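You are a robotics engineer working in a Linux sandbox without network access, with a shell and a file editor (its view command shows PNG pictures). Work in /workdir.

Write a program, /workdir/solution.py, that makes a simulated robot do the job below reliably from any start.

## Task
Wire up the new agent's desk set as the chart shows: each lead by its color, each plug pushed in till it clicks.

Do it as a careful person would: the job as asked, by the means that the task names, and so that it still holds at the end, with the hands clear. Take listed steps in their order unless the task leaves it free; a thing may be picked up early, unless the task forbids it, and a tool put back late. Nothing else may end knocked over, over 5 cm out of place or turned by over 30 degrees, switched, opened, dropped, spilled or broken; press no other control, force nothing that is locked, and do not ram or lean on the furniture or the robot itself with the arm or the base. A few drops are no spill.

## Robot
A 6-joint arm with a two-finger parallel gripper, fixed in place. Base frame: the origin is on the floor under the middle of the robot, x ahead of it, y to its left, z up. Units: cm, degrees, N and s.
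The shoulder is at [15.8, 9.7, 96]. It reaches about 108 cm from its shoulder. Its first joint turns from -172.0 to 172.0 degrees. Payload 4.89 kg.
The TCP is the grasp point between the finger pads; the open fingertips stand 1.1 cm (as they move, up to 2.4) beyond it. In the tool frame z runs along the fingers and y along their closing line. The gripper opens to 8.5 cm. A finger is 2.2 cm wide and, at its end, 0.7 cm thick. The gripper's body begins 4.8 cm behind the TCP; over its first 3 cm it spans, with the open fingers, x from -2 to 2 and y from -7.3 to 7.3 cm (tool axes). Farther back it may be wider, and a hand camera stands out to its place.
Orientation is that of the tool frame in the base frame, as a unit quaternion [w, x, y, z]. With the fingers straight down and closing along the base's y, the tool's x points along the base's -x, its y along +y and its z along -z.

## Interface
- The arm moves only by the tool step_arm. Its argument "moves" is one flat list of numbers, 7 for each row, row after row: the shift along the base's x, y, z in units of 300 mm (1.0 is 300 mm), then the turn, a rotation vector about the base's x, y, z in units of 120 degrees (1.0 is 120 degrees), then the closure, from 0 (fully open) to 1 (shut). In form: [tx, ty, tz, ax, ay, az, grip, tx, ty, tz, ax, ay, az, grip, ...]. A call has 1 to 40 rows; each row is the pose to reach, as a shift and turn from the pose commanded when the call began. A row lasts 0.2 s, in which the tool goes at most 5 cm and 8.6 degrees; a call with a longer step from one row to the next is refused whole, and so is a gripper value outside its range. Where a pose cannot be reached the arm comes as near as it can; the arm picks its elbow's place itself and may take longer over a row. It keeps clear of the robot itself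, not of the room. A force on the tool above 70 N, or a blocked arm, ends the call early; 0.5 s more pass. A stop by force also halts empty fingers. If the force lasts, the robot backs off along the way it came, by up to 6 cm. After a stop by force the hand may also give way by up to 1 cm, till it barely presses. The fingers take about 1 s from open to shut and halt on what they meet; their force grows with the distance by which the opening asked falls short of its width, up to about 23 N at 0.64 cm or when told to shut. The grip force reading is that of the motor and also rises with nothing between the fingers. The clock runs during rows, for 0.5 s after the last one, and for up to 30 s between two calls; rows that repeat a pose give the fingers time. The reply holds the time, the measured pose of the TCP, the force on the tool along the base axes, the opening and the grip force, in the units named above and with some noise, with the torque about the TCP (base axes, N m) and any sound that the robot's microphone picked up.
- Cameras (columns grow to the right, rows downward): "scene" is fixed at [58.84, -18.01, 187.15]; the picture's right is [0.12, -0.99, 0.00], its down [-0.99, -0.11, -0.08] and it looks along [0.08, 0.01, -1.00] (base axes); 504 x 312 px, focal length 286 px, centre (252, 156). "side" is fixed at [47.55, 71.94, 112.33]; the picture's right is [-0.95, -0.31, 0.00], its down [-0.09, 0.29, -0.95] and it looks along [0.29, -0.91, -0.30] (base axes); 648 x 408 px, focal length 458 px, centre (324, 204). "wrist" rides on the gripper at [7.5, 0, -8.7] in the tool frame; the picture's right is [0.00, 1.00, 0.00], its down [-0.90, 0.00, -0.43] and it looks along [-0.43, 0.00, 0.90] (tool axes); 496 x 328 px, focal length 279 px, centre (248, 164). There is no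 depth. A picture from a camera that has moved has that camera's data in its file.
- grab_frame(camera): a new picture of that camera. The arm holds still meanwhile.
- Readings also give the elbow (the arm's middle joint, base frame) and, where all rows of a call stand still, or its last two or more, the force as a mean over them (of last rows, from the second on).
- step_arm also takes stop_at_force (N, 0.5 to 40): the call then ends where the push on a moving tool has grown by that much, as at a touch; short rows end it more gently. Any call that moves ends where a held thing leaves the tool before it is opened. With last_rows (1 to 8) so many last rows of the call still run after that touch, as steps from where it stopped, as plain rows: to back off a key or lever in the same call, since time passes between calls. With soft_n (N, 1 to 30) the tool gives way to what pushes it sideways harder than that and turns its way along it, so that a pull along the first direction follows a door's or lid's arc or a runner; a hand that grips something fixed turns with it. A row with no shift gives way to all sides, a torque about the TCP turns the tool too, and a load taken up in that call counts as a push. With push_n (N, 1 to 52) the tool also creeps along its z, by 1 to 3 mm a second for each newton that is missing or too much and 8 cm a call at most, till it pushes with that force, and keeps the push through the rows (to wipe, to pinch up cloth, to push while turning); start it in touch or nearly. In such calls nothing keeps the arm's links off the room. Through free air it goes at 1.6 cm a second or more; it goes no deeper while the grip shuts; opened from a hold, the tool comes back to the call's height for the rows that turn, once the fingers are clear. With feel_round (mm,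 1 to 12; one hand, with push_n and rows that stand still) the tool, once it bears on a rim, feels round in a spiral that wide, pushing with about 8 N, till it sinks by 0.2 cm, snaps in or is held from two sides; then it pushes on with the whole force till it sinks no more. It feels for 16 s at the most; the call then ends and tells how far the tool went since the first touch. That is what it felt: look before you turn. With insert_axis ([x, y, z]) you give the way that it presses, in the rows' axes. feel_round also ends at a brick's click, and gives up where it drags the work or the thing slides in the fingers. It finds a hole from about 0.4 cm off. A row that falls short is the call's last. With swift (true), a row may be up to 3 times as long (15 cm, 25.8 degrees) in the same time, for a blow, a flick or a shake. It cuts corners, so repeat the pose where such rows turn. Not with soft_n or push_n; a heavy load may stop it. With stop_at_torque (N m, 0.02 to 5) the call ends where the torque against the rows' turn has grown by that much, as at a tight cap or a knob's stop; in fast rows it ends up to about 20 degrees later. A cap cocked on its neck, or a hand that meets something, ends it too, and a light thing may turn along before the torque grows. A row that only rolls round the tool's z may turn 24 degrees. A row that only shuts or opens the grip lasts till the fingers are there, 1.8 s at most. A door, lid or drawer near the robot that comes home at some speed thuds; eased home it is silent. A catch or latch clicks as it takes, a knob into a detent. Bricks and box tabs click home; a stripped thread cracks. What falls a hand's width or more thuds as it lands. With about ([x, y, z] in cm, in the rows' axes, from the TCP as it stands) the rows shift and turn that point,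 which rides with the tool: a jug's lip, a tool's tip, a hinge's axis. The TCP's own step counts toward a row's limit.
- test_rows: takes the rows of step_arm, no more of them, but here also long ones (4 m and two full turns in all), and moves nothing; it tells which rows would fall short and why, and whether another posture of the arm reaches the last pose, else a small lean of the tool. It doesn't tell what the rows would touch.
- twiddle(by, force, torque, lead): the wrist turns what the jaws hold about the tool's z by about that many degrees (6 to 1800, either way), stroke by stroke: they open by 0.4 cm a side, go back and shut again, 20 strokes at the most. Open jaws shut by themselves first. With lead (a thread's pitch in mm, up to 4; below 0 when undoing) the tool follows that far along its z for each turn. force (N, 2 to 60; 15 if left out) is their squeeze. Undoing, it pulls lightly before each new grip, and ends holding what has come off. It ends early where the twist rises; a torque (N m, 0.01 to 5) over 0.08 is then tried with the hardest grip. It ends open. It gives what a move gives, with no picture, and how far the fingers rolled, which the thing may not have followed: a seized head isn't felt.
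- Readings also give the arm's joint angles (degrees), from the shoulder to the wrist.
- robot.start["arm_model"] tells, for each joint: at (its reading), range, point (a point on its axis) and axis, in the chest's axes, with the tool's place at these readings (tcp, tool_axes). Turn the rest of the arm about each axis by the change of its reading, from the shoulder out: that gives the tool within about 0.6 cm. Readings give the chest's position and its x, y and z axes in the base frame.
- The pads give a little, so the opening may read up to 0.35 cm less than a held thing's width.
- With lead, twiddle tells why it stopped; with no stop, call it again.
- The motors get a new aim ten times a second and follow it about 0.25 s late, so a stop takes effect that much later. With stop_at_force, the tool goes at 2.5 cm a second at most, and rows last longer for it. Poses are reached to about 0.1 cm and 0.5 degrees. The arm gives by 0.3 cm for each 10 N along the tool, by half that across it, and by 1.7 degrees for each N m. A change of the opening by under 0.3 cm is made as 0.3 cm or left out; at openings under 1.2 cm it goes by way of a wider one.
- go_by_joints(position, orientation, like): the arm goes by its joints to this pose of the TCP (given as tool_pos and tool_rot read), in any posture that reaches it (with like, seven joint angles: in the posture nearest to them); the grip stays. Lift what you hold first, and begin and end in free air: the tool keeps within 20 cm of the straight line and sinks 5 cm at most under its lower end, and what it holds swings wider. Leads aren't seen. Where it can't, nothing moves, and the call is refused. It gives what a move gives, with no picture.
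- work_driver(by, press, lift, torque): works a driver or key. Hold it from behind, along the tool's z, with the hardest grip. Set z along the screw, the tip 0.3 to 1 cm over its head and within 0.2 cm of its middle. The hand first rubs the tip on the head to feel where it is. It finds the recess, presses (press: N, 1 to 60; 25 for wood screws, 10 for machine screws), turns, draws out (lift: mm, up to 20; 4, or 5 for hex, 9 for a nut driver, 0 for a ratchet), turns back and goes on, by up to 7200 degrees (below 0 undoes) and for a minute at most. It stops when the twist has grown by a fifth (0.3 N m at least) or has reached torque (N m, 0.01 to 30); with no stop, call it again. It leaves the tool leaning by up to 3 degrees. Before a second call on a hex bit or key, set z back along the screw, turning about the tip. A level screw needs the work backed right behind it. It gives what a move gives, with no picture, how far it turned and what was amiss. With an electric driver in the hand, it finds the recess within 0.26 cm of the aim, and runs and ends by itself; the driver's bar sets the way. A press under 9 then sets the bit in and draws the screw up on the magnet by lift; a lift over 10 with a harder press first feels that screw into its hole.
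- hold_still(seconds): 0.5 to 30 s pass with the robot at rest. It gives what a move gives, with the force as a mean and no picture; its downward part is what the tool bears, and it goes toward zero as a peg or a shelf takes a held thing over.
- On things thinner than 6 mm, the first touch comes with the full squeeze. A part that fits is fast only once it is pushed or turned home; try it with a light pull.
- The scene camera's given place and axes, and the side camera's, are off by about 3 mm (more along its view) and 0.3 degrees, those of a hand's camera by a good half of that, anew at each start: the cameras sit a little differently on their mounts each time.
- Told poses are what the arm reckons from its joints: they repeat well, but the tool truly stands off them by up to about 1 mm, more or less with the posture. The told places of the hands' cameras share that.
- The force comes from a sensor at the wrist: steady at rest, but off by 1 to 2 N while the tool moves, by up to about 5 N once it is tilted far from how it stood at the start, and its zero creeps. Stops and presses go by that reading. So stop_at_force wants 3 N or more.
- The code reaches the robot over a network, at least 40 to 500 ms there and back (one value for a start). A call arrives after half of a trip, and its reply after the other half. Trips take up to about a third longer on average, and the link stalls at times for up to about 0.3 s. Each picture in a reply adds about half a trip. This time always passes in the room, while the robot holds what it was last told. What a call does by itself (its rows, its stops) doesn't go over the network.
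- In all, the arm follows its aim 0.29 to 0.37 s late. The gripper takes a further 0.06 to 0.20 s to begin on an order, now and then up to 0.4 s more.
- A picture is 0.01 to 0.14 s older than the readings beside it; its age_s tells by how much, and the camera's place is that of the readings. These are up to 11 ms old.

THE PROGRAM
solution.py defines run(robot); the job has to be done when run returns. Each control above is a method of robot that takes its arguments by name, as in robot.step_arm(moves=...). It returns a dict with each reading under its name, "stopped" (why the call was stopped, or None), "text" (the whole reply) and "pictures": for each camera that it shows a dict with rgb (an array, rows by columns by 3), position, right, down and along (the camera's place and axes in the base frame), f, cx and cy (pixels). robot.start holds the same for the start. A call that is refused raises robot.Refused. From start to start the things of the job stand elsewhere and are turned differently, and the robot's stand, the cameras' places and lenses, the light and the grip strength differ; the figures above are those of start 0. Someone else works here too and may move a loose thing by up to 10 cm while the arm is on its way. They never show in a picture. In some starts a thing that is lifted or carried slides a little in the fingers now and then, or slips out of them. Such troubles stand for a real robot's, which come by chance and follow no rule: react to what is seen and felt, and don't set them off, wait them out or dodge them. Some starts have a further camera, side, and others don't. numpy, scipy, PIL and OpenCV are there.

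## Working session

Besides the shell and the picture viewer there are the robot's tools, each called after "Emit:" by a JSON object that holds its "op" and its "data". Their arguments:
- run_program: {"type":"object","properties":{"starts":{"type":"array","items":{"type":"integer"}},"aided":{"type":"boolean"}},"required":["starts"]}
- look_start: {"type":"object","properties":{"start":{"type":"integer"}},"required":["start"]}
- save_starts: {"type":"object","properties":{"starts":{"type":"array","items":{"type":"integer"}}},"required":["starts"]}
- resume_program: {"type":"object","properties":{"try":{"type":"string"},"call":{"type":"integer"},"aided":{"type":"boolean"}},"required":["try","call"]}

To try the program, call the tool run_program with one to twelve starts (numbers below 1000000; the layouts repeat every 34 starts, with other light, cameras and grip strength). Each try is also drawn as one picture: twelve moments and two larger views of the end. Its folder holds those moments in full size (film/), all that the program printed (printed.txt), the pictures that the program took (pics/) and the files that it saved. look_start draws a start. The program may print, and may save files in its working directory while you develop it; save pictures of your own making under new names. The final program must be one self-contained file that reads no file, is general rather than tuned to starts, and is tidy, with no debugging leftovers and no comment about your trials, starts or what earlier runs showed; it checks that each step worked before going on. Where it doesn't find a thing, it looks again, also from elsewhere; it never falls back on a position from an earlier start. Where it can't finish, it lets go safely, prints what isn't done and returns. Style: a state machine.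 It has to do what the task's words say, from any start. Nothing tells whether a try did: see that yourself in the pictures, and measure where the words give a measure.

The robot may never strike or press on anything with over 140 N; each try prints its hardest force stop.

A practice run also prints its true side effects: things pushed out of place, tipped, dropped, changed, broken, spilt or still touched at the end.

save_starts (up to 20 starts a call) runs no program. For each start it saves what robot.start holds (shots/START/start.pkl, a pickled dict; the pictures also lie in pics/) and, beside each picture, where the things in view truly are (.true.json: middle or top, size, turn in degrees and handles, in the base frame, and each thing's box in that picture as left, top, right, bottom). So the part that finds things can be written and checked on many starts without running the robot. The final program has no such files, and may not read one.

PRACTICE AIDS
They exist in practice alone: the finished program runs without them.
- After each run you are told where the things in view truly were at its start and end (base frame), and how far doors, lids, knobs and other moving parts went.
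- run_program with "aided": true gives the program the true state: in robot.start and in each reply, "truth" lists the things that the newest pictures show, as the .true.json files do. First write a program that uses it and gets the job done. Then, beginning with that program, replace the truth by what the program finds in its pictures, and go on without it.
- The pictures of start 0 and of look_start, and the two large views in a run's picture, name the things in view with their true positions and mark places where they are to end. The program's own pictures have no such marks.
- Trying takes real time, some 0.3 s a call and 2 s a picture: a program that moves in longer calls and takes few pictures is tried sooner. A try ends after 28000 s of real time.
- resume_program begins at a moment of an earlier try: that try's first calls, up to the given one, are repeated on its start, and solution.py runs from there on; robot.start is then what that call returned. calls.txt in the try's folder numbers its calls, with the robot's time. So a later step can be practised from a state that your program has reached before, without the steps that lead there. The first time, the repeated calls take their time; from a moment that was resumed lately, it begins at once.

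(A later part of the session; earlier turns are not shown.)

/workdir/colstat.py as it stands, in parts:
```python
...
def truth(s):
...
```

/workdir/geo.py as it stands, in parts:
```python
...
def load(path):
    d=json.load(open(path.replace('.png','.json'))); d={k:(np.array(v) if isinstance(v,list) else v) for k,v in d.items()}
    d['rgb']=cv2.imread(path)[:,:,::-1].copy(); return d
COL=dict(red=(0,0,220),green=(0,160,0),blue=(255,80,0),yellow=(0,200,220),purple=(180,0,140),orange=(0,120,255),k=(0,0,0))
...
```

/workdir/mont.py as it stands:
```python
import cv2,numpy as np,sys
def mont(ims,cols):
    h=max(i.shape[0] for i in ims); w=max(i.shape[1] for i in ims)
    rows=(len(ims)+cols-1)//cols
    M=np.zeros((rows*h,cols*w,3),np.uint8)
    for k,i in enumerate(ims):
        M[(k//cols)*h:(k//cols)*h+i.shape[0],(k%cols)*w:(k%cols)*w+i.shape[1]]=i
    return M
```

```bash
cd /workdir; mkdir -p src; cat > src/a_model.py <<'E'
"""Wire up the desk set as its chart shows, with the wrist camera, the force sensor and the microphone.

Units are cm, degrees and N. The "desk frame" has its origin on the table under the outlet's port,
x into the devices, y to the left along the row of ports and z up.
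"""
from collections import namedtuple

import cv2
import numpy as np
from scipy import ndimage, optimize
from scipy.spatial.transform import Rotation

# ---------------------------------------------------------------- the shapes of the things

Kind = namedtuple("Kind", "width height tip hole")
AUDIO = Kind(1.1, 1.1, 1.5, (0.5, 0.5))
NETWORK = Kind(1.5, 1.3, 1.4, (1.3, 0.95))
USB = Kind(1.7, 1.0, 1.0, (1.3, 0.55))
BODY, RELIEF, CORD, CORD_LENGTH = 2.6, 1.0, 0.4, 33.0

Port = namedtuple("Port", "name y kind")
PORTS = [Port("recorder AUDIO", 42.0, AUDIO), Port("headset amp REC", 34.2, AUDIO),
         Port("headset amp PHONE", 28.8, AUDIO), Port("phone AMP", 21.0, AUDIO),
         Port("phone NET", 15.0, NETWORK), Port("phone PC", 9.0, NETWORK),
         Port("outlet DATA", 0.0, NETWORK), Port("computer LAN", -8.5, NETWORK),
         Port("computer USB 1", -14.5, USB), Port("computer USB 2", -20.5, USB),
         Port("light USB", -28.3, USB), Port("reader USB", -36.7, USB)]
PORT_HEIGHT, BEZEL = 3.3, 0.32

Device = namedtuple("Device", "y width shade title_width")
DEVICES = [Device(42.0, 7.8, 0.38, 6.6), Device(31.5, 11.0, 0.17, 7.7), Device(15.0, 19.6, 0.17, 4.3),
           Device(0.0, 8.0, 0.85, 4.9), Device(-14.5, 18.4, 0.17, 7.0), Device(-28.3, 6.6, 0.17, 3.7),
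           Device(-36.7, 7.8, 0.8, 5.2)]
DEVICE_FOOT, DEVICE_TOP = 0.7, 7.6

HUES = {"red": 4.0, "orange": 27.0, "yellow": 52.0, "green": 132.0, "blue": 213.0, "purple": 275.0}

CAMERA_AT = np.array([7.5, 0.0, -8.83])
CAMERA_AXES = np.array([[0.0, 1.0, 0.0], [-0.9027, 0.0, -0.4302], [-0.4302, 0.0, 0.9027]])
FULL_OPENING = 8.5
PAD_EDGES = [((1.30, -2.2), (1.22, 0.2)), ((0.6, 0.99), (-0.6, 1.05)), ((-1.18, 0.5), (-1.18, -0.9))]


def turn(yaw):
    return Rotation.from_euler("z", yaw, degrees=True).as_matrix()


def heading(yaw):
    return turn(yaw)[:, 0]


def wrap(angle):
    return (angle + 180.0) % 360.0 - 180.0


def hand(yaw=0.0, pitch=0.0, roll=0.0):
    """The tool's axes: fingers down and leaning forward by pitch, the camera behind them."""
    lean = Rotation.from_euler("ZXY", [yaw, roll, -pitch], degrees=True).as_matrix()
    return lean @ np.diag([-1.0, 1.0, -1.0])


class Frame:
    """An upright frame within the robot's base frame."""

    def __init__(self, origin=(0.0, 0.0, 0.0), yaw=0.0):
        self.origin, self.yaw, self.axes = np.array(origin, float), yaw, turn(yaw)

    def to_base(self, points):
        return np.asarray(points, float) @ self.axes.T + self.origin

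    def from_base(self, points):
        return (np.asarray(points, float) - self.origin) @ self.axes


class View:
    """A wrist picture whose camera is placed in a given frame."""

    def __init__(self, picture, mount=(0.0, 0.0, 0.0), frame=None):
        frame = frame or Frame()
        axes = np.array([picture["right"], picture["down"], picture["along"]], float)
        self.position = frame.from_base(np.array(picture["position"], float) + np.asarray(mount) @ axes)
        self.axes = axes @ frame.axes
        self.rgb = np.asarray(picture["rgb"], np.uint8)
        self.grey = self.rgb.astype(np.float32).mean(axis=2)
        self.focal = float(picture["f"])
        self.centre = np.array([picture["cx"], picture["cy"]], float) - 0.5
        self.mount = np.asarray(mount, float)

    def pixel(self, in_camera):
        return self.centre + self.focal * in_camera[..., :2] / np.maximum(in_camera[..., 2:], 0.5)

    def project(self, points):
        return self.pixel((np.asarray(points, float) - self.position) @ self.axes.T)

    def project_tool(self, points):
        return self.pixel((np.asarray(points, float) - CAMERA_AT) @ CAMERA_AXES.T - self.mount)

    def rays(self, pixels):
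        flat = (np.asarray(pixels, float) - self.centre) / self.focal
        return flat @ self.axes[:2] + self.axes[2]

    def sample(self, image, points, outside=0.0):
        """The image's values at a grid of points."""
        at = self.project(points).astype(np.float32)
        return cv2.remap(image, at[..., 0], at[..., 1], cv2.INTER_LINEAR,
                         borderMode=cv2.BORDER_CONSTANT, borderValue=(outside,) * 4)


def values_at(image, pixels):
    return ndimage.map_coordinates(image, [pixels[..., 1], pixels[..., 0]], order=1, mode="nearest")


def peak(scores):
    """The highest score, with its row and column to a fraction of a cell."""
    row, column = np.unravel_index(np.argmax(scores), scores.shape)

    def fraction(line, i):
        if not 0 < i < len(line) - 1:
            return float(i)
        bend = line[i - 1] - 2.0 * line[i] + line[i + 1]
        return i + (0.5 * (line[i - 1] - line[i + 1]) / bend if bend < 0 else 0.0)

    return float(scores[row, column]), fraction(scores[:, column], row), fraction(scores[row], column)


# ---------------------------------------------------------------- the camera's mount and the desk set

def measure_mount(views):
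    """How far the camera sits off its told place (camera axes), from the outlines of the open pads."""
    image = np.mean([np.log(view.rgb[..., 0] + 20.0) for view in views], axis=0)
    image = cv2.GaussianBlur(image, (0, 0), 0.8)
    view, points, outward = views[0], [], []
    for side in (-1.0, 1.0):
        y = side * FULL_OPENING / 2
        middle = view.project_tool([0.0, y, -0.5])
        for (x0, z0), (x1, z1) in PAD_EDGES:
            edge = np.linspace([x0, y, z0], [x1, y, z1], 14)
            first, last = view.project_tool(edge[[0, -1]])
            normal = np.array([last[1] - first[1], first[0] - last[0]]) / np.linalg.norm(last - first)
            points.append((edge - CAMERA_AT) @ CAMERA_AXES.T)
            outward.append(np.tile(normal * np.sign(normal @ (first - middle)), (len(edge), 1)))
    points, outward = np.concatenate(points), np.concatenate(outward)

    def contrast(offsets):
        at = view.pixel(points - np.asarray(offsets)[..., None, :])
        step = values_at(image, at + outward) - values_at(image, at - outward)
        return np.tanh(1.5 * step).mean(axis=-1)

    span = np.arange(-0.6, 0.61, 0.05)
    grid = np.stack(np.meshgrid(span, span, span), axis=-1).reshape(-1, 3)
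    start = grid[np.argmax(contrast(grid))]
    simplex = start + 0.03 * np.vstack([np.zeros(3), np.eye(3)])
    return optimize.minimize(lambda offset: -contrast(offset), start, method="Nelder-Mead",
                             options={"initial_simplex": simplex, "xatol": 2e-3}).x


def front_shades(y, z):
    """The expected brightness of the devices' fronts at the given places."""
    shades = np.full(np.broadcast(y, z).shape, 0.5, np.float32)
    for device in DEVICES:
        across = abs(y - device.y)
        shades[(across < device.width / 2) & (z > DEVICE_FOOT) & (z < DEVICE_TOP)] = device.shade
        shades[(across < device.title_width / 2) & (abs(z - 6.55) < 0.42)] = 0.5 * device.shade + 0.27
    for port in PORTS:
        across, up = abs(y - port.y), abs(z - PORT_HEIGHT)
        label = (across < 1.3) & (abs(z - 4.9) < 0.42)
        shades[label] = 0.5 * shades[label] + 0.27
        if port.kind is AUDIO:
            beyond = np.hypot(across, up) - port.kind.hole[0] / 2
        else:
            beyond = np.maximum(across - port.kind.hole[0] / 2, up - port.kind.hole[1] / 2)
        shades[beyond < BEZEL] = 0.62
        shades[beyond < 0] = 0.12
    return shades


def front_pattern(ys, zs, blur):
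    """front_shades on a grid, without jagged edges and blurred by so many cells."""
    cell = abs(ys[1] - ys[0])
    shifts = cell * np.array([-0.375, -0.125, 0.125, 0.375])
    shades = np.mean([front_shades(ys[None] + dy, zs[:, None] + dz) for dy in shifts for dz in shifts], axis=0)
    return cv2.GaussianBlur(shades, (0, 0), blur)


def upright_grid(ys, zs, x=0.0):
    y, z = np.meshgrid(ys, zs)
    return np.stack([np.full_like(y, x), y, z], axis=-1)


def find_desk_set(view):
    """Where the row of devices stands in a wide view: how well it fits, and its frame."""
    grey = cv2.GaussianBlur(view.grey, (0, 0), 0.8)
    mean = float(grey.mean())

    def search(cell, yaws, distances, ys, zs):
        pattern = front_pattern(np.arange(46.0, -41.0, -cell), np.arange(7.4, 0.8, -cell), 0.7)
        best = (-1.0, None, None)
        for yaw in yaws:
            under = Frame(view.position, yaw)
            plane = under.to_base(upright_grid(ys, zs))
            for distance in distances:
                seen = view.sample(grey, plane + distance * heading(yaw), mean)
                seen[::2, ::2] += 1.0
                score, row, column = peak(cv2.matchTemplate(seen, pattern, cv2.TM_CCOEFF_NORMED))
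                if score > best[0]:
                    place = np.array([distance, ys[0] - cell * column - 46.0, zs[0] - cell * row - 7.4])
                    best = (score, place, yaw)
        return best

    ahead = np.degrees(np.arctan2(view.axes[2, 1], view.axes[2, 0]))
    _, place, yaw = search(0.6, ahead + np.arange(-30.0, 31.0, 3.0), np.arange(26.0, 76.0, 1.5),
                           np.arange(85.0, -85.0, -0.6), np.arange(-15.0, -65.0, -0.6))
    for yaw_step, step in ((1.0, 0.5), (0.3, 0.15)):
        score, place, yaw = search(0.2, yaw + yaw_step * np.arange(-3, 4), place[0] + step * np.arange(-5, 6),
                                   np.arange(place[1] + 50.0, place[1] - 45.0, -0.2),
                                   np.arange(place[2] + 11.0, place[2] - 3.0, -0.2))
    return score, Frame(Frame(view.position, yaw).to_base(place), yaw)


def spot_port(view, port, reach):
    """The pixel of a port's middle in a view placed in the desk frame, or None where it isn't clear."""
    cell, half = 0.05, (1.5, 1.1)
    ys = port.y + np.arange(half[0] + reach, -half[0] - reach - 1e-6, -cell)
    zs = PORT_HEIGHT + np.arange(half[1] + reach, -half[1] - reach - 1e-6, -cell)
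    seen = view.sample(view.grey, upright_grid(ys, zs), np.nan)
    if np.isnan(seen).any():
        return None
    margin = int(round(reach / cell))
    pattern = front_pattern(ys[margin:-margin], zs[margin:-margin], 1.6)
    score, row, column = peak(cv2.matchTemplate(seen, pattern, cv2.TM_CCOEFF_NORMED))
    if score < 0.8:
        return None
    return view.project([0.0, port.y - cell * (column - margin), PORT_HEIGHT - cell * (row - margin)])


def refine_desk_set(pictures, mount, desk):
    """Fit the desk frame to the ports in near views: the frame, the ports that agree and their error."""
    for reach in (1.2, 0.4):
        sightings = []
        for picture in pictures:
            in_desk, in_base = View(picture, mount, desk), View(picture, mount)
            spots = [(port, spot_port(in_desk, port, reach)) for port in PORTS]
            sightings += [(in_base, port, pixel) for port, pixel in spots if pixel is not None]
        if len(sightings) < 8:
            return desk, set(), np.inf

        def misses(x):
            frame = Frame(x[:3], x[3])
            return np.concatenate([view.project(frame.to_base([0.0, port.y, PORT_HEIGHT])) - pixel
                                   for view, port, pixel in sightings])

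        fit = optimize.least_squares(misses, np.append(desk.origin, desk.yaw), loss="soft_l1", f_scale=0.7)
        desk = Frame(fit.x[:3], fit.x[3])
    errors = np.linalg.norm(fit.fun.reshape(-1, 2), axis=1)
    agree = {port for (_, port, _), error in zip(sightings, errors) if error < 2.5}
    return desk, agree, float(np.median(errors))
E
cat > t1.py <<'E'
import sys,time; sys.path.insert(0,'src')
from a_model import *
from geo import load,pickle
M=[]
for s in range(34):
    m=measure_mount([View(load(f'shots/{s}/pics/000_wrist.png'))]); M.append(m)
print(np.round(M,2).tolist()); print(np.median(M,0),np.std(M,0))
for s in [1,8,15,20,24,31]:
    L=[l['pic'] for l in pickle.load(open(f'runs/006_start{s}/log.pkl','rb'))]
    m=measure_mount([View(p) for p in L[:5]])
    t=time.time(); sc,fr=find_desk_set(View(L[0],m)); t=time.time()-t
    d,ag,e=refine_desk_set(L[5:],m,fr)
    print(s,m.round(2),[measure_mount([View(p)]).round(2).tolist() for p in L[:2]],round(sc,2),fr.origin.round(2),round(fr.yaw,2),'%.1fs'%t,d.origin.round(2),round(d.yaw,2),len(ag),round(e,2))
L=[l['pic'] for l in pickle.load(open(f'runs/003_start0/log.pkl','rb')) if l['cam']=='wrist']
m=measure_mount([View(p) for p in L[-4:]]); d,ag,e=refine_desk_set(L[3:13],m,Frame((86.6,-15.6,74),0)); print(m.round(2),d.origin.round(2),d.yaw,len(ag),e)
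E
python3 t1.py
```

```text
[[0.07, 0.04, -0.07], [-0.09, 0.06, 0.0], [0.03, 0.1, 0.14], [-0.12, 0.1, 0.11], [0.18, 0.01, 0.4], [-0.19, -0.06, -0.14], [0.18, 0.06, 0.52], [0.17, 0.01, -0.12], [-0.03, -0.04, 0.52], [-0.09, -0.06, 0.21], [-0.03, -0.04, 0.14], [0.06, 0.07, -0.11], [0.09, 0.06, -0.08], [-0.02, 0.03, 0.21], [-0.18, 0.22, 0.01], [0.03, 0.17, 0.13], [0.24, 0.05, 0.41], [-0.01, -0.2, -0.03], [0.12, 0.21, 0.28], [-0.03, -0.15, 0.06], [0.13, 0.18, -0.05], [0.14, 0.1, 0.05], [-0.17, -0.01, 0.12], [0.1, 0.2, -0.29], [0.07, 0.01, 0.08], [-0.11, -0.01, 0.26], [-0.01, 0.06, -0.13], [-0.12, 0.2, 0.47], [-0.15, -0.02, -0.01], [0.0, 0.15, 0.06], [0.11, 0.09, 0.09], [0.11, -0.06, -0.09], [-0.08, -0.01, -0.03], [-0.02, -0.04, 0.28]]
[-0.00211814  0.04236351  0.07192154] [0.1145677  0.09911282 0.19757411]
1 [-0.09  0.05  0.05] [[-0.09, 0.08, 0.03], [-0.1, 0.07, 0.04]] 0.81 [ 79.52 -25.36  74.81] -5.65 1.2s [ 79.52 -25.36  74.81] -5.65 0 inf
8 [-0.03 -0.03  0.52] [[-0.03, -0.03, 0.52], [-0.03, -0.03, 0.52]] 0.77 [ 91.51 -37.54  70.12] 6.38 1.2s [ 91.51 -37.54  70.12] 6.38 0 inf
15 [0.04 0.17 0.13] [[0.03, 0.16, 0.14], [0.03, 0.17, 0.15]] 0.83 [ 76.62 -30.43  73.94] -0.49 1.2s [ 76.58 -30.53  74.04] -0.05 12 0.34
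20 [ 0.13  0.19 -0.03] [[0.12, 0.18, -0.04], [0.13, 0.19, -0.03]] 0.75 [ 75.92 -37.6   69.74] 1.77 1.2s [ 75.92 -37.6   69.74] 1.77 0 inf
24 [0.08 0.02 0.09] [[0.08, 0.02, 0.09], [0.08, 0.02, 0.09]] 0.81 [ 83.99 -15.59  76.24] -4.68 1.2s [ 83.99 -15.59  76.24] -4.68 0 inf
31 [ 0.12 -0.05 -0.06] [[0.12, -0.05, -0.05], [0.11, -0.05, -0.05]] 0.82 [ 76.71 -25.34  73.96] -0.33 1.2s [ 76.61 -25.46  74.01] -0.04 12 0.45
[ 0.07  0.05 -0.08] [ 86.58 -15.52  74.07] -0.027080504881875342 12 0.32655623858175614
```

```bash
cd /workdir; cat > t2.py <<'E'
import sys,time; sys.path.insert(0,'src')
from a_model import *
from geo import load,pickle
ims=[]
ys=np.arange(46.0,-41.0,-0.1); zs=np.arange(9,-1,-0.1)
ims.append(front_pattern(ys,zs,1.0)*255)
for s,o in [(1,(77.6,-25.4,74)),(8,(71.6,-35.4,74)),(20,(71.6,-35.4,74)),(24,(86.6,-15.4,74)),(31,(76.6,-25.4,74))]:
    L=[l['pic'] for l in pickle.load(open(f'runs/006_start{s}/log.pkl','rb'))]
    v=View(L[0],(0,0,0),Frame(o,0)); ims.append(v.sample(v.grey,upright_grid(ys,zs)))
cv2.imwrite('v/a.png',cv2.resize(np.vstack(ims),None,fx=1.5,fy=1.5))
E
python3 t2.py
```

```text
[ WARN:0@0.341] global loadsave.cpp:1063 imwrite_ Unsupported depth image for selected encoder is fallbacked to CV_8U.
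```

View /workdir/v/a.png

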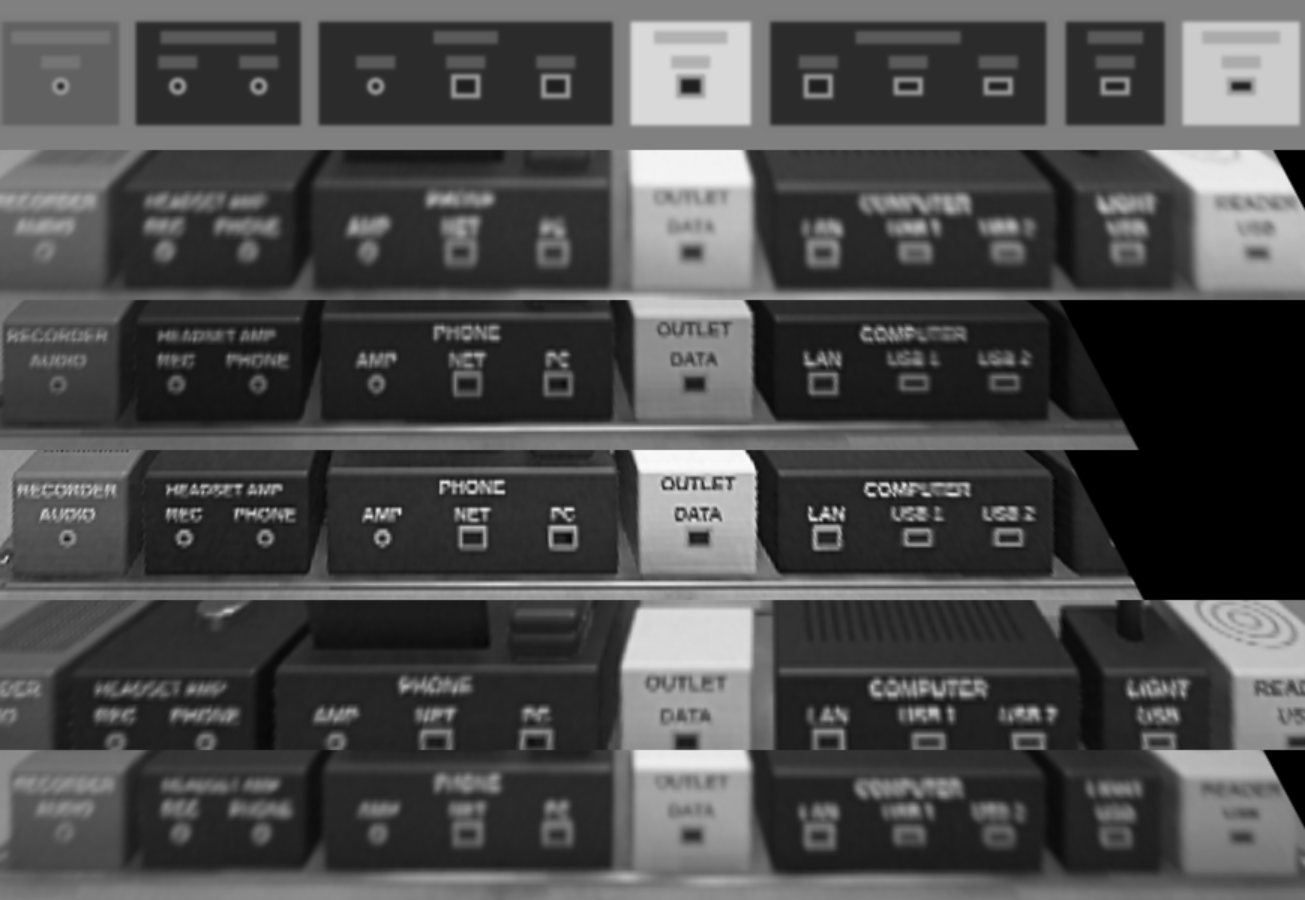

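```bash
cd /workdir; python3 - <<'E'
s=open('src/a_model.py').read()
s=s.replace("""    for device in DEVICES:
        across = abs(y - device.y)
        shades[(across < device.width / 2) & (z > DEVICE_FOOT) & (z < DEVICE_TOP)] = device.shade
""","""    for device in DEVICES:
        across = abs(y - device.y)
        shades[(across < device.width / 2 + 0.7) & (z > DEVICE_FOOT)] = device.shade
""")
i=s.index("def find_desk_set"); j=s.index("def spot_port")
s=s[:i]+'''def find_desk_set(view):
    """Where the row of devices stands in a wide view: how well it fits, and its frame."""
    grey = np.log(cv2.GaussianBlur(view.grey, (0, 0), 0.7) + 15.0)
    left, top = 45.5, 7.4

    def detail(image, cell):
        return image - 0.85 * cv2.blur(image, (int(3.0 / cell) | 1,) * 2)

    def search(cell, yaws, distances, ys, zs):
        pattern = front_pattern(np.arange(left, -40.5, -cell), np.arange(top, -1.0, -cell), 0.25 / cell)
        pattern = detail(np.log(pattern + 0.06), cell)
        best = (-1.0, None, None)
        for yaw in yaws:
            plane = Frame(view.position, yaw).to_base(upright_grid(ys, zs))
            for distance in distances:
                seen = detail(view.sample(grey, plane + distance * heading(yaw), np.nan), cell)
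                seen[::2, ::2] += 0.01
                scores = cv2.matchTemplate(np.nan_to_num(seen), pattern, cv2.TM_CCOEFF_NORMED)
                score, row, column = peak(scores)
                if score > best[0]:
                    place = np.array([distance, ys[0] - cell * column - left, zs[0] - cell * row - top])
                    best = (score, place, yaw)
        return best

    ahead = np.degrees(np.arctan2(view.axes[2, 1], view.axes[2, 0]))
    _, place, yaw = search(0.4, ahead + np.arange(-30.0, 31.0, 2.0), np.arange(26.0, 72.0, 1.0),
                           np.arange(80.0, -80.0, -0.4), np.arange(-20.0, -60.0, -0.4))
    for yaw_step, step in ((1.0, 0.5), (0.3, 0.15)):
        score, place, yaw = search(0.2, yaw + yaw_step * np.arange(-3, 4), place[0] + step * np.arange(-5, 6),
                                   np.arange(place[1] + 50.0, place[1] - 45.0, -0.2),
                                   np.arange(place[2] + 11.0, place[2] - 5.0, -0.2))
    return score, Frame(Frame(view.position, yaw).to_base(place), yaw)


'''+s[j:]
s=s.replace("""    def detail(image, cell):
        return image - 0.85 * cv2.blur(image, (int(3.0 / cell) | 1,) * 2)
""","""    def detail(image, cell):
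        known, size = np.isfinite(image), (int(3.0 / cell) | 1,) * 2
        image = np.where(known, image - image[known].mean(), 0.0) if known.any() else np.zeros_like(image)
        around = cv2.blur(image, size) / np.maximum(cv2.blur(known.astype(np.float32), size), 0.01)
        return (image - 0.85 * around) * known
""").replace("np.nan_to_num(seen)","seen")
open('src/a_model.py','w').write(s)
s=open('t1.py').read().replace("for s in range(34)","for s in range(0)").replace("print(np.round(M,2).tolist()); print(np.median(M,0),np.std(M,0))","").replace("[measure_mount([View(p)]).round(2).tolist() for p in L[:2]],","")
open('t1.py','w').write(s)
E
python3 t1.py
```

```text
1 [-0.09  0.05  0.05] 0.75 [ 76.31 -25.28  74.2 ] -0.25 3.4s [ 76.59 -25.47  73.9 ] -0.02 12 0.25
8 [-0.03 -0.03  0.52] 0.64 [ 71.7  -35.44  74.14] 0.08 3.5s [ 71.64 -35.55  74.1 ] 0.02 11 0.25
15 [0.04 0.17 0.13] 0.72 [ 76.62 -30.32  73.93] -0.49 3.3s [ 76.58 -30.53  74.04] -0.05 12 0.34
20 [ 0.13  0.19 -0.03] 0.64 [ 71.52 -35.68  74.2 ] 0.07 3.2s [ 71.57 -35.6   74.14] -0.03 11 0.28
24 [0.08 0.02 0.09] 0.74 [ 81.34 -15.73  74.4 ] -0.08 3.3s [ 81.61 -15.53  74.1 ] -0.05 11 0.15
31 [ 0.12 -0.05 -0.06] 0.75 [ 76.51 -25.24  74.12] -0.33 3.3s [ 76.61 -25.46  74.01] -0.04 12 0.45
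[ 0.07  0.05 -0.08] [ 86.58 -15.52  74.07] -0.027080504881875342 12 0.32655623858175614
```

```bash
cd /workdir; cat > src/b_see.py <<'E'


# ---------------------------------------------------------------- colours and the chart

FAINT = {"red": 0.30, "orange": 0.33, "yellow": 0.35, "green": 0.20, "blue": 0.15, "purple": 0.13}


def colour_shares(rgb, white):
    """For each lead colour, how surely each pixel has it (0 to 1), given the colour of a neutral ground."""
    ratio = (cv2.GaussianBlur(rgb.astype(np.float32), (0, 0), 0.6) + 4.0) / (white + 4.0)
    brightness = ratio.max(axis=2)
    red, green, blue = np.moveaxis(ratio / brightness[..., None], 2, 0)
    a, b = red - (green + blue) / 2, 0.866 * (green - blue)
    hue, strength = np.degrees(np.arctan2(b, a)), np.hypot(a, b)
    gaps = {colour: abs(wrap(hue - centre)) for colour, centre in HUES.items()}
    nearest = np.min(list(gaps.values()), axis=0)
    shares = {}
    for colour, gap in gaps.items():
        share = np.clip(0.5 + 1.6 * (strength / FAINT[colour] - 1.0), 0.0, 1.0) * (gap <= nearest) * (gap < 45.0)
        darkest = 0.5 if colour in ("orange", "yellow") else 0.1
        shares[colour] = (share * np.clip(0.5 + 2.0 * (brightness / darkest - 1.0), 0.0, 1.0)).astype(np.float32)
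    return shares


def read_chart(view):
    """The chart's colour for each port from left to right, or None if this view doesn't show all of it."""
    rgb = view.rgb[::-1, ::-1]
    on_set = view.project(upright_grid(np.array([46.0, -41.0]), np.array([DEVICE_TOP])))
    light = cv2.GaussianBlur(rgb[..., 2], (0, 0), 1.0)
    light[int(np.clip(len(rgb) - on_set[..., 1].max(), 0, len(rgb))):] = 0
    paper = (light > 0.6 * np.percentile(light, 97)).astype(np.uint8)
    count, parts, sizes, _ = cv2.connectedComponentsWithStats(cv2.morphologyEx(paper, cv2.MORPH_CLOSE, np.ones((5, 5))))
    if count < 2:
        return None
    sheet = parts == 1 + np.argmax(sizes[1:, cv2.CC_STAT_AREA])
    white = np.median(rgb[sheet & (paper > 0)], axis=0).astype(np.float32)
    sheet = cv2.erode(ndimage.binary_fill_holes(sheet).astype(np.uint8), np.ones((5, 5))) > 0
    ends = []
    for colour, share in colour_shares(rgb, white).items():
        inked = ((share > 0.5) & sheet).astype(np.uint8)
        count, parts, sizes, _ = cv2.connectedComponentsWithStats(cv2.morphologyEx(inked, cv2.MORPH_OPEN, np.ones((5, 3))))
        signs = []
        for part in 1 + np.argsort(-sizes[1:, cv2.CC_STAT_AREA])[:2]:
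            rows, columns = np.nonzero(parts == part)
            signs.append((columns[rows < rows.min() + 5].mean(), rows.min(), colour))
        if len(signs) < 2:
            return None
        ends += signs
    ends.sort()
    columns, rows, wiring = zip(*ends)
    in_a_row = np.ptp(rows - np.polyval(np.polyfit(columns, rows, 1), columns)) < 0.05 * np.ptp(columns)
    kinds_match = all(len({port.kind for port, own in zip(PORTS, wiring) if own == colour}) == 1 for colour in HUES)
    return list(wiring) if in_a_row and kinds_match else None


# ---------------------------------------------------------------- the hand's shape

def fingertip_reach(opening):
    """How far the fingertips stand beyond the TCP."""
    return np.sqrt(5.7 ** 2 - (opening / 2 - 0.4) ** 2) - 3.25


def fingertip_drop(pitch):
    """How far the nearly shut fingertips reach below the TCP."""
    return 2.42 * np.cos(np.radians(pitch)) + 1.1 * np.sin(np.radians(pitch))


def finger_slices(opening):
    """A finger with its links in the tool frame: for each z, the half depth in x and the inner and outer y."""
    half, tip = opening / 2, fingertip_reach(opening)
    return [(tip, 1.15, half, half + 0.75), (tip - 1.2, 1.15, half, half + 1.1), (tip - 3.0, 1.4, half, half + 2.1),
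            (tip - 4.5, 2.0, half, half + 3.0), (-5.5, 2.0, 0.5, 6.3 + 0.12 * opening), (-8.0, 2.0, 0.0, 7.0)]


def hand_points(opening):
    """Points on the outside of the gripper, the camera and the wrist, in the tool frame."""
    slices = np.array(finger_slices(opening))
    slices = np.concatenate([np.linspace(a, b, 4) for a, b in zip(slices, slices[1:])])
    points = [(sx * depth, sy * outer, z) for z, depth, _, outer in slices for sx in (-1, 1) for sy in (-1, 0, 1)]
    points += [(4.6 * np.cos(a), 4.6 * np.sin(a), z) for a in np.arange(12) * np.pi / 6 for z in (-8.0, -12.0, -17.0)]
    points += [(x, y, z) for x in (6.0, 10.0) for y in (-1.8, 1.8) for z in (-7.5, -12.0)]
    points += [(-7.0, y, z) for y in (-2.5, 2.5) for z in (-9.0, -14.0)]
    return np.array(points)


def hidden_by_fingers(view, opening):
    hidden = np.zeros(view.grey.shape, np.uint8)
    slices = finger_slices(opening)[:-1]
    for side in (-1.0, 1.0):
        for pair in zip(slices, slices[1:]):
            corners = [(x, side * y, z) for z, depth, *ys in pair for x in (-depth, depth) for y in ys]
            cv2.fillConvexPoly(hidden, cv2.convexHull(np.round(view.project_tool(corners)).astype(np.int32)), 1)
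    return cv2.dilate(hidden, np.ones((5, 5))) > 0


# ---------------------------------------------------------------- the leads on the table

class Plug(namedtuple("Plug", "colour kind x y yaw fit")):
    """A plug lying on the table: its body's middle, the way its tip points and how well its outline fits."""

    @property
    def frame(self):
        return Frame((self.x, self.y, 0.0), self.yaw)

    @property
    def place(self):
        return np.array([self.x, self.y])

    def along(self, distance):
        return self.place + distance * heading(self.yaw)[:2]


def box_corners(back, front, width, height):
    return np.array([(x, y * width / 2, z * height / 2) for x in (back, front) for y in (-1, 1) for z in (-1, 1)])


def plug_parts(kind):
    """The corners of a plug's body, strain relief and tip about the body's middle, x toward the tip."""
    ring = np.array([(0.0, np.cos(a), np.sin(a)) for a in np.arange(8) * np.pi / 4])
    relief = np.concatenate([0.4 * ring - (BODY / 2, 0, 0), 0.27 * ring - (BODY / 2 + RELIEF, 0, 0)])
    body = np.concatenate([box_corners(-BODY / 2, BODY / 2, kind.width - 0.16, kind.height - 0.16),
                           box_corners(0.08 - BODY / 2, BODY / 2 - 0.08, kind.width - 0.04, kind.height - 0.04)])
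    return body, relief, box_corners(BODY / 2, BODY / 2 + kind.tip, *kind.hole)


class Patch:
    """A part of a picture in which outlines are drawn at three times its resolution."""
    ZOOM = 3

    def __init__(self, middle, radius):
        self.corner, self.size = np.round(middle - radius), int(2 * radius) * self.ZOOM

    def cut(self, image):
        steps = np.arange(self.size, dtype=np.float32) / self.ZOOM
        columns, rows = np.meshgrid(steps + np.float32(self.corner[0]), steps + np.float32(self.corner[1]))
        return cv2.remap(image.astype(np.float32), columns, rows, cv2.INTER_LINEAR)

    def fill(self, *outlines):
        drawn = np.zeros((self.size, self.size), np.uint8)
        for pixels in outlines:
            corners = np.round((pixels - self.corner) * self.ZOOM * 16).astype(np.int32)
            cv2.fillConvexPoly(drawn, cv2.convexHull(corners), 1, shift=4)
        return drawn


def climb(score, start, steps):
    """Maximise a score from a start, with first steps of the given sizes."""
    simplex = np.asarray(start, float) + np.vstack([np.zeros(len(steps)), np.diag(steps)])
    return optimize.minimize(lambda x: -score(x), start, method="Nelder-Mead",
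                             options={"initial_simplex": simplex, "xatol": 0.01, "fatol": 1.0, "maxfev": 160}).x


CELL = 0.1
MAP_X, MAP_Y = np.arange(-34.0, 0.0, CELL), np.arange(-56.0, 60.0, CELL)


def map_grid(height):
    x, y = np.meshgrid(MAP_X, MAP_Y, indexing="ij")
    return np.stack([x, y, np.full_like(x, height)], axis=-1)


def on_map(layer, places, outside=0.0):
    places = np.asarray(places, float)
    cells = [(places[..., 0] - MAP_X[0]) / CELL, (places[..., 1] - MAP_Y[0]) / CELL]
    return ndimage.map_coordinates(layer, cells, order=1, cval=outside)


class TableView:
    """The colours on the table in one view that is placed in the desk frame."""

    def __init__(self, view, opening, plugged):
        self.view = view
        rows, columns = np.indices(view.grey.shape)
        rays = view.rays(np.stack([columns, rows], axis=-1))
        distance = view.position[2] / np.maximum(-rays[..., 2], 0.05)
        x = view.position[0] + distance * rays[..., 0]
        clear = ~hidden_by_fingers(view, opening)
        table = clear & (x < -0.8) & (x > -31.0)
        self.white = np.median(view.rgb[table if table.any() else clear], axis=0).astype(np.float32)
        ground = np.where(table[..., None], view.rgb, self.white).astype(np.uint8)
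        ground = cv2.medianBlur(ground, int(min(4.5 * view.focal / view.position[2], 121)) | 1)
        self.shown = (clear & (x < -0.3)).astype(np.float32)
        self.shares = {colour: share * self.shown
                       for colour, share in colour_shares(view.rgb, ground.astype(np.float32)).items()}
        self.anything = np.max(list(self.shares.values()), axis=0)
        self.loose = self.shown.copy()
        for port in plugged:
            corners = box_corners(-BODY - RELIEF - 0.2, 0.0, port.kind.width + 0.4, port.kind.height + 0.4)
            pixels = np.round(view.project(corners + (0.0, port.y, PORT_HEIGHT))).astype(np.int32)
            cv2.fillConvexPoly(self.loose, cv2.convexHull(pixels), 0.0)

    def layer(self, image, height):
        return self.view.sample(image, map_grid(height))

    def guesses(self, colour, kind, count):
        """Rough poses at which the colour has the shape of a plug with its cord."""
        share = self.layer(self.shares[colour] * self.loose, 0.7 * kind.height)[::2, ::2]
        cell = 2 * CELL
        rows, columns = np.nonzero(cv2.blur(share, (5, 5)) > 0.5)
        if not len(rows):
            return []
        top, left = max(rows.min() - 25, 0), max(columns.min() - 25, 0)
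        share = share[top:rows.max() + 25, left:columns.max() + 25]
        x, y = np.meshgrid(np.arange(-22, 23) * cell, np.arange(-22, 23) * cell, indexing="ij")
        yaws, scores = np.arange(-180.0, 180.0, 10.0), []
        for yaw in yaws:
            cos, sin, _ = heading(yaw)
            ahead, aside = x * cos + y * sin, abs(y * cos - x * sin)
            body = (abs(ahead) < BODY / 2) & (aside < kind.width / 2)
            cord = (ahead < -BODY / 2) & (ahead > -BODY / 2 - 2.6) & (aside < 0.25)
            margin = (ahead < BODY / 2 + 1.0) & (ahead > -BODY / 2 - 1.2) & (aside < kind.width / 2 + 0.8)
            margin &= np.where(ahead < -BODY / 2 - 0.3, aside > 0.5, aside > kind.width / 2 + 0.2)
            beyond = (abs(ahead - BODY / 2 - kind.tip - 0.7) < 0.5) & (aside < 0.5)
            kernel = sum(weight * part / part.sum() for weight, part in
                         ((1.0, body), (0.3, cord), (-0.7, margin), (-0.3, beyond)))
            scores.append(cv2.filter2D(share, -1, kernel.astype(np.float32), borderType=cv2.BORDER_CONSTANT))
        best, best_yaw, found = np.max(scores, axis=0), np.argmax(scores, axis=0), []
        for _ in range(count):
            row, column = np.unravel_index(np.argmax(best), best.shape)
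            if best[row, column] < 0.55:
                break
            found.append(Plug(colour, kind, MAP_X[0] + (top + row) * cell, MAP_Y[0] + (left + column) * cell,
                              yaws[best_yaw[row, column]], 0.0))
            cv2.circle(best, (int(column), int(row)), int(1.2 / cell), 0.0, -1)
        return found

    def fit(self, guess):
        """The pose near a guess at which the plug's outline best covers its colour."""
        view, kind, parts = self.view, guess.kind, plug_parts(guess.kind)
        middle = np.array([guess.x, guess.y, kind.height / 2])
        scale = view.focal / ((middle - view.position) @ view.axes[2])
        patch = Patch(view.project(middle), 4.0 * scale)
        own, shown = patch.cut(self.shares[guess.colour]), patch.cut(self.loose)
        evidence = (own - (1.0 - patch.cut(self.anything))) * shown

        def outlines(pose):
            frame = Frame((pose[0], pose[1], middle[2]), 20.0 * pose[2])
            return [view.project(frame.to_base(part)) for part in parts]

        def score(pose):
            return float((evidence * patch.fill(*outlines(pose)[:2])).sum())

        pose = climb(score, (guess.x, guess.y, guess.yaw / 20.0), (0.3, 0.3, 0.3))
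        pose = climb(score, pose, (-0.1, -0.1, -0.15))
        body, relief, tip = outlines(pose)
        inside, whole = patch.fill(body), patch.fill(body, relief, tip)
        gap = (cv2.distanceTransform(1 - whole, cv2.DIST_L2, 3) / (scale * Patch.ZOOM))
        covered = (np.maximum(evidence, own * shown) * inside).sum() / max(inside.sum(), 1)
        spilt = own[(gap > 0.15) & (gap < 0.6)].mean()
        return Plug(guess.colour, kind, pose[0], pose[1], wrap(20.0 * pose[2]), float(covered - spilt))

    def plugs(self, colour, kind):
        fitted = [self.fit(guess) for guess in self.guesses(colour, kind, 4)]
        return distinct(plug for plug in fitted if plug.fit > 0.35)


def distinct(plugs):
    """The best fitting of any plugs that would share a place."""
    kept = []
    for plug in sorted(plugs, key=lambda plug: -plug.fit):
        if all(overlap(plug, other) < 0.2 for other in kept):
            kept.append(plug)
    return kept


def overlap(plug, other):
    """The share of a plug's length that lies within another plug."""
    points = np.array([np.append(plug.along(d), 0.0) for d in np.linspace(-BODY / 2 - RELIEF, BODY / 2 + 1.0, 12)])
    ahead, aside, _ = other.frame.from_base(points).T
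    return np.mean((abs(ahead) < BODY / 2 + 1.0) & (abs(aside) < 0.7 * other.kind.width))
E
cat > mk.sh <<'E'
#!/bin/bash
cd /workdir; cat src/a_model.py src/b_see.py $(ls src/[c-z]_*.py 2>/dev/null) > sol.py
E
chmod +x mk.sh; ./mk.sh
cat > t3.py <<'E'
import time
from sol import *
from geo import load,pickle,mont,COL
from colstat import truth
KIND=dict(red=AUDIO,green=AUDIO,blue=NETWORK,yellow=NETWORK,purple=USB,orange=USB)
def overlay(tv,plugs,z=2):
    im=tv.view.rgb[:,:,::-1].copy(); lab=np.full_like(im,255); lab[tv.shown<.5]=160
    for c,s in tv.shares.items(): lab=(lab*(1-s[...,None])+np.array(COL[c])*s[...,None]).astype(np.uint8)
    out=[]
    for i in (im,lab):
        i=cv2.resize(i,None,fx=z,fy=z,interpolation=cv2.INTER_CUBIC)
        for p in plugs:
            for part in plug_parts(p.kind):
                px=(tv.view.project(Frame((p.x,p.y,p.kind.height/2),p.yaw).to_base(part))+.5)*z-.5
                cv2.polylines(i,[cv2.convexHull(np.round(px*16).astype(np.int32))],True,(0,0,0),1,cv2.LINE_AA,4)
        out.append(i[::-1,::-1].copy())
    return out
if __name__=='__main__':
  O={1:(76.6,-25.53),8:(71.6,-35.53),15:(76.6,-30.53),20:(71.6,-35.53),24:(81.6,-15.53),31:(76.6,-25.53)}
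  ims=[];E=[]
  for s,o in O.items():
    L=[l['pic'] for l in pickle.load(open(f'runs/006_start{s}/log.pkl','rb'))]
    m=measure_mount([View(p) for p in L[:2]]); D=Frame(o+(74.03,),0); tr=truth(s)
    print(s,read_chart(View(L[1],m,D)),read_chart(View(L[0],m,D)) is None)
    for k,p in enumerate(L[2:5]):
        t=time.time(); tv=TableView(View(p,m,D),8.5,[]); P=sum([tv.plugs(c,KIND[c]) for c in HUES],[]); t=time.time()-t
        txt=[]
        for q in P:
            b=D.to_base([q.x,q.y,0]); c,y=min([(c,y) for kk,c,y in tr if kk==q.colour],key=lambda a:np.linalg.norm(a[0][:2]-b[:2]))
            e=(b-c)@turn(y)
            if q.colour!='orange': E.append((e[0],e[1],q.yaw-y))
            txt.append('%s%.2f'%(q.colour[0],q.fit)+('(%.1f %.1f %d)'%(e[0],e[1],q.yaw-y) if q.colour!='orange' and (np.hypot(*e[:2])>.25 or abs(q.yaw-y)>5) else ''))
        print('  %.1fs'%t,' '.join(txt))
        if (s,k) in[(1,1),(20,2),(31,1)]: ims+=overlay(tv,P,1.8)
  E=np.array(E); print(np.median(E,0),np.median(abs(E-np.median(E,0)),0)*1.5)
  cv2.imwrite('v/a.png',mont(ims,2))
E
python3 t3.py
```

```text
1 None True
  0.3s r0.83 r0.79 y0.73 y0.72 g0.85 g0.81
  0.5s r0.82 r0.79 o0.86 o0.53 y0.88 y0.87 g0.81 g0.79 b0.90 b0.85
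  0.4s o0.86 o0.84 y0.73(0.1 0.1 -168) b0.89 b0.76(0.1 0.2 5) p0.91 p0.89
8 ['red', 'red', 'green', 'green', 'blue', 'yellow', 'blue', 'yellow', 'purple', 'orange', 'purple', 'orange'] True
  0.3s r0.85(0.2 0.2 0) g0.93 g0.91 b0.52(-3.4 13.9 -69)
  0.5s r0.90 r0.90 o0.80 y0.90 y0.88(0.3 -0.0 0) g0.84 g0.81 b0.92(0.3 0.1 0) b0.87(0.3 0.0 0)
  0.4s o0.94 o0.90 y0.79 y0.77 b0.89 b0.87 p0.88(0.3 -0.1 0) p0.86
15 ['red', 'red', 'green', 'green', 'blue', 'yellow', 'blue', 'yellow', 'purple', 'orange', 'purple', 'orange'] True
  0.3s r0.91 r0.86 y0.77 g0.91 g0.85
  0.5s r0.82 r0.80 o0.83 o0.50 y0.87 y0.86 g0.71 b0.88 b0.87
  0.4s o0.88 o0.88 y0.74 y0.63(0.1 0.3 5) b0.93 b0.87 p0.93 p0.93
20 ['red', 'red', 'green', 'green', 'blue', 'yellow', 'blue', 'yellow', 'purple', 'orange', 'purple', 'orange'] True
  0.3s r0.86 r0.86(0.1 -0.3 0) g0.93 g0.91
  0.4s r0.94 r0.91 y0.86 y0.81(0.2 -0.2 -1) g0.87 b0.89(0.0 -0.3 0) b0.78
  0.5s r0.56 o0.90 o0.88 y0.82 y0.75 b0.91 b0.85 p0.92 p0.87
24 ['red', 'red', 'green', 'green', 'blue', 'yellow', 'blue', 'yellow', 'purple', 'orange', 'purple', 'orange'] True
  0.5s r0.90 r0.88 y0.85 y0.71(0.3 -0.2 -5) g0.76(0.0 0.2 1) g0.52 b0.88(0.2 -0.2 -2) b0.87
  0.5s r0.84 r0.80 o0.88 y0.79 b0.94 b0.92 p0.88
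  0.4s o0.87 b0.87(0.2 0.0 0) b0.61(5.7 -19.9 77) p0.93 p0.93
31 ['red', 'red', 'green', 'green', 'blue', 'yellow', 'blue', 'yellow', 'purple', 'orange', 'purple', 'orange'] True
  0.4s r0.82 r0.79 y0.76 y0.76 g0.83 g0.79
  0.5s r0.86 r0.83 o0.82 y0.89 y0.86 g0.78 g0.77 b0.93 b0.90
  0.4s o0.89 o0.86 y0.73(0.2 0.3 5) b0.84(0.2 0.3 3) b0.82(0.2 0.2 2) p0.88 p0.85
[ 0.1149295   0.02963483 -0.06985545] [0.10417075 0.1182201  1.6210943 ]
```

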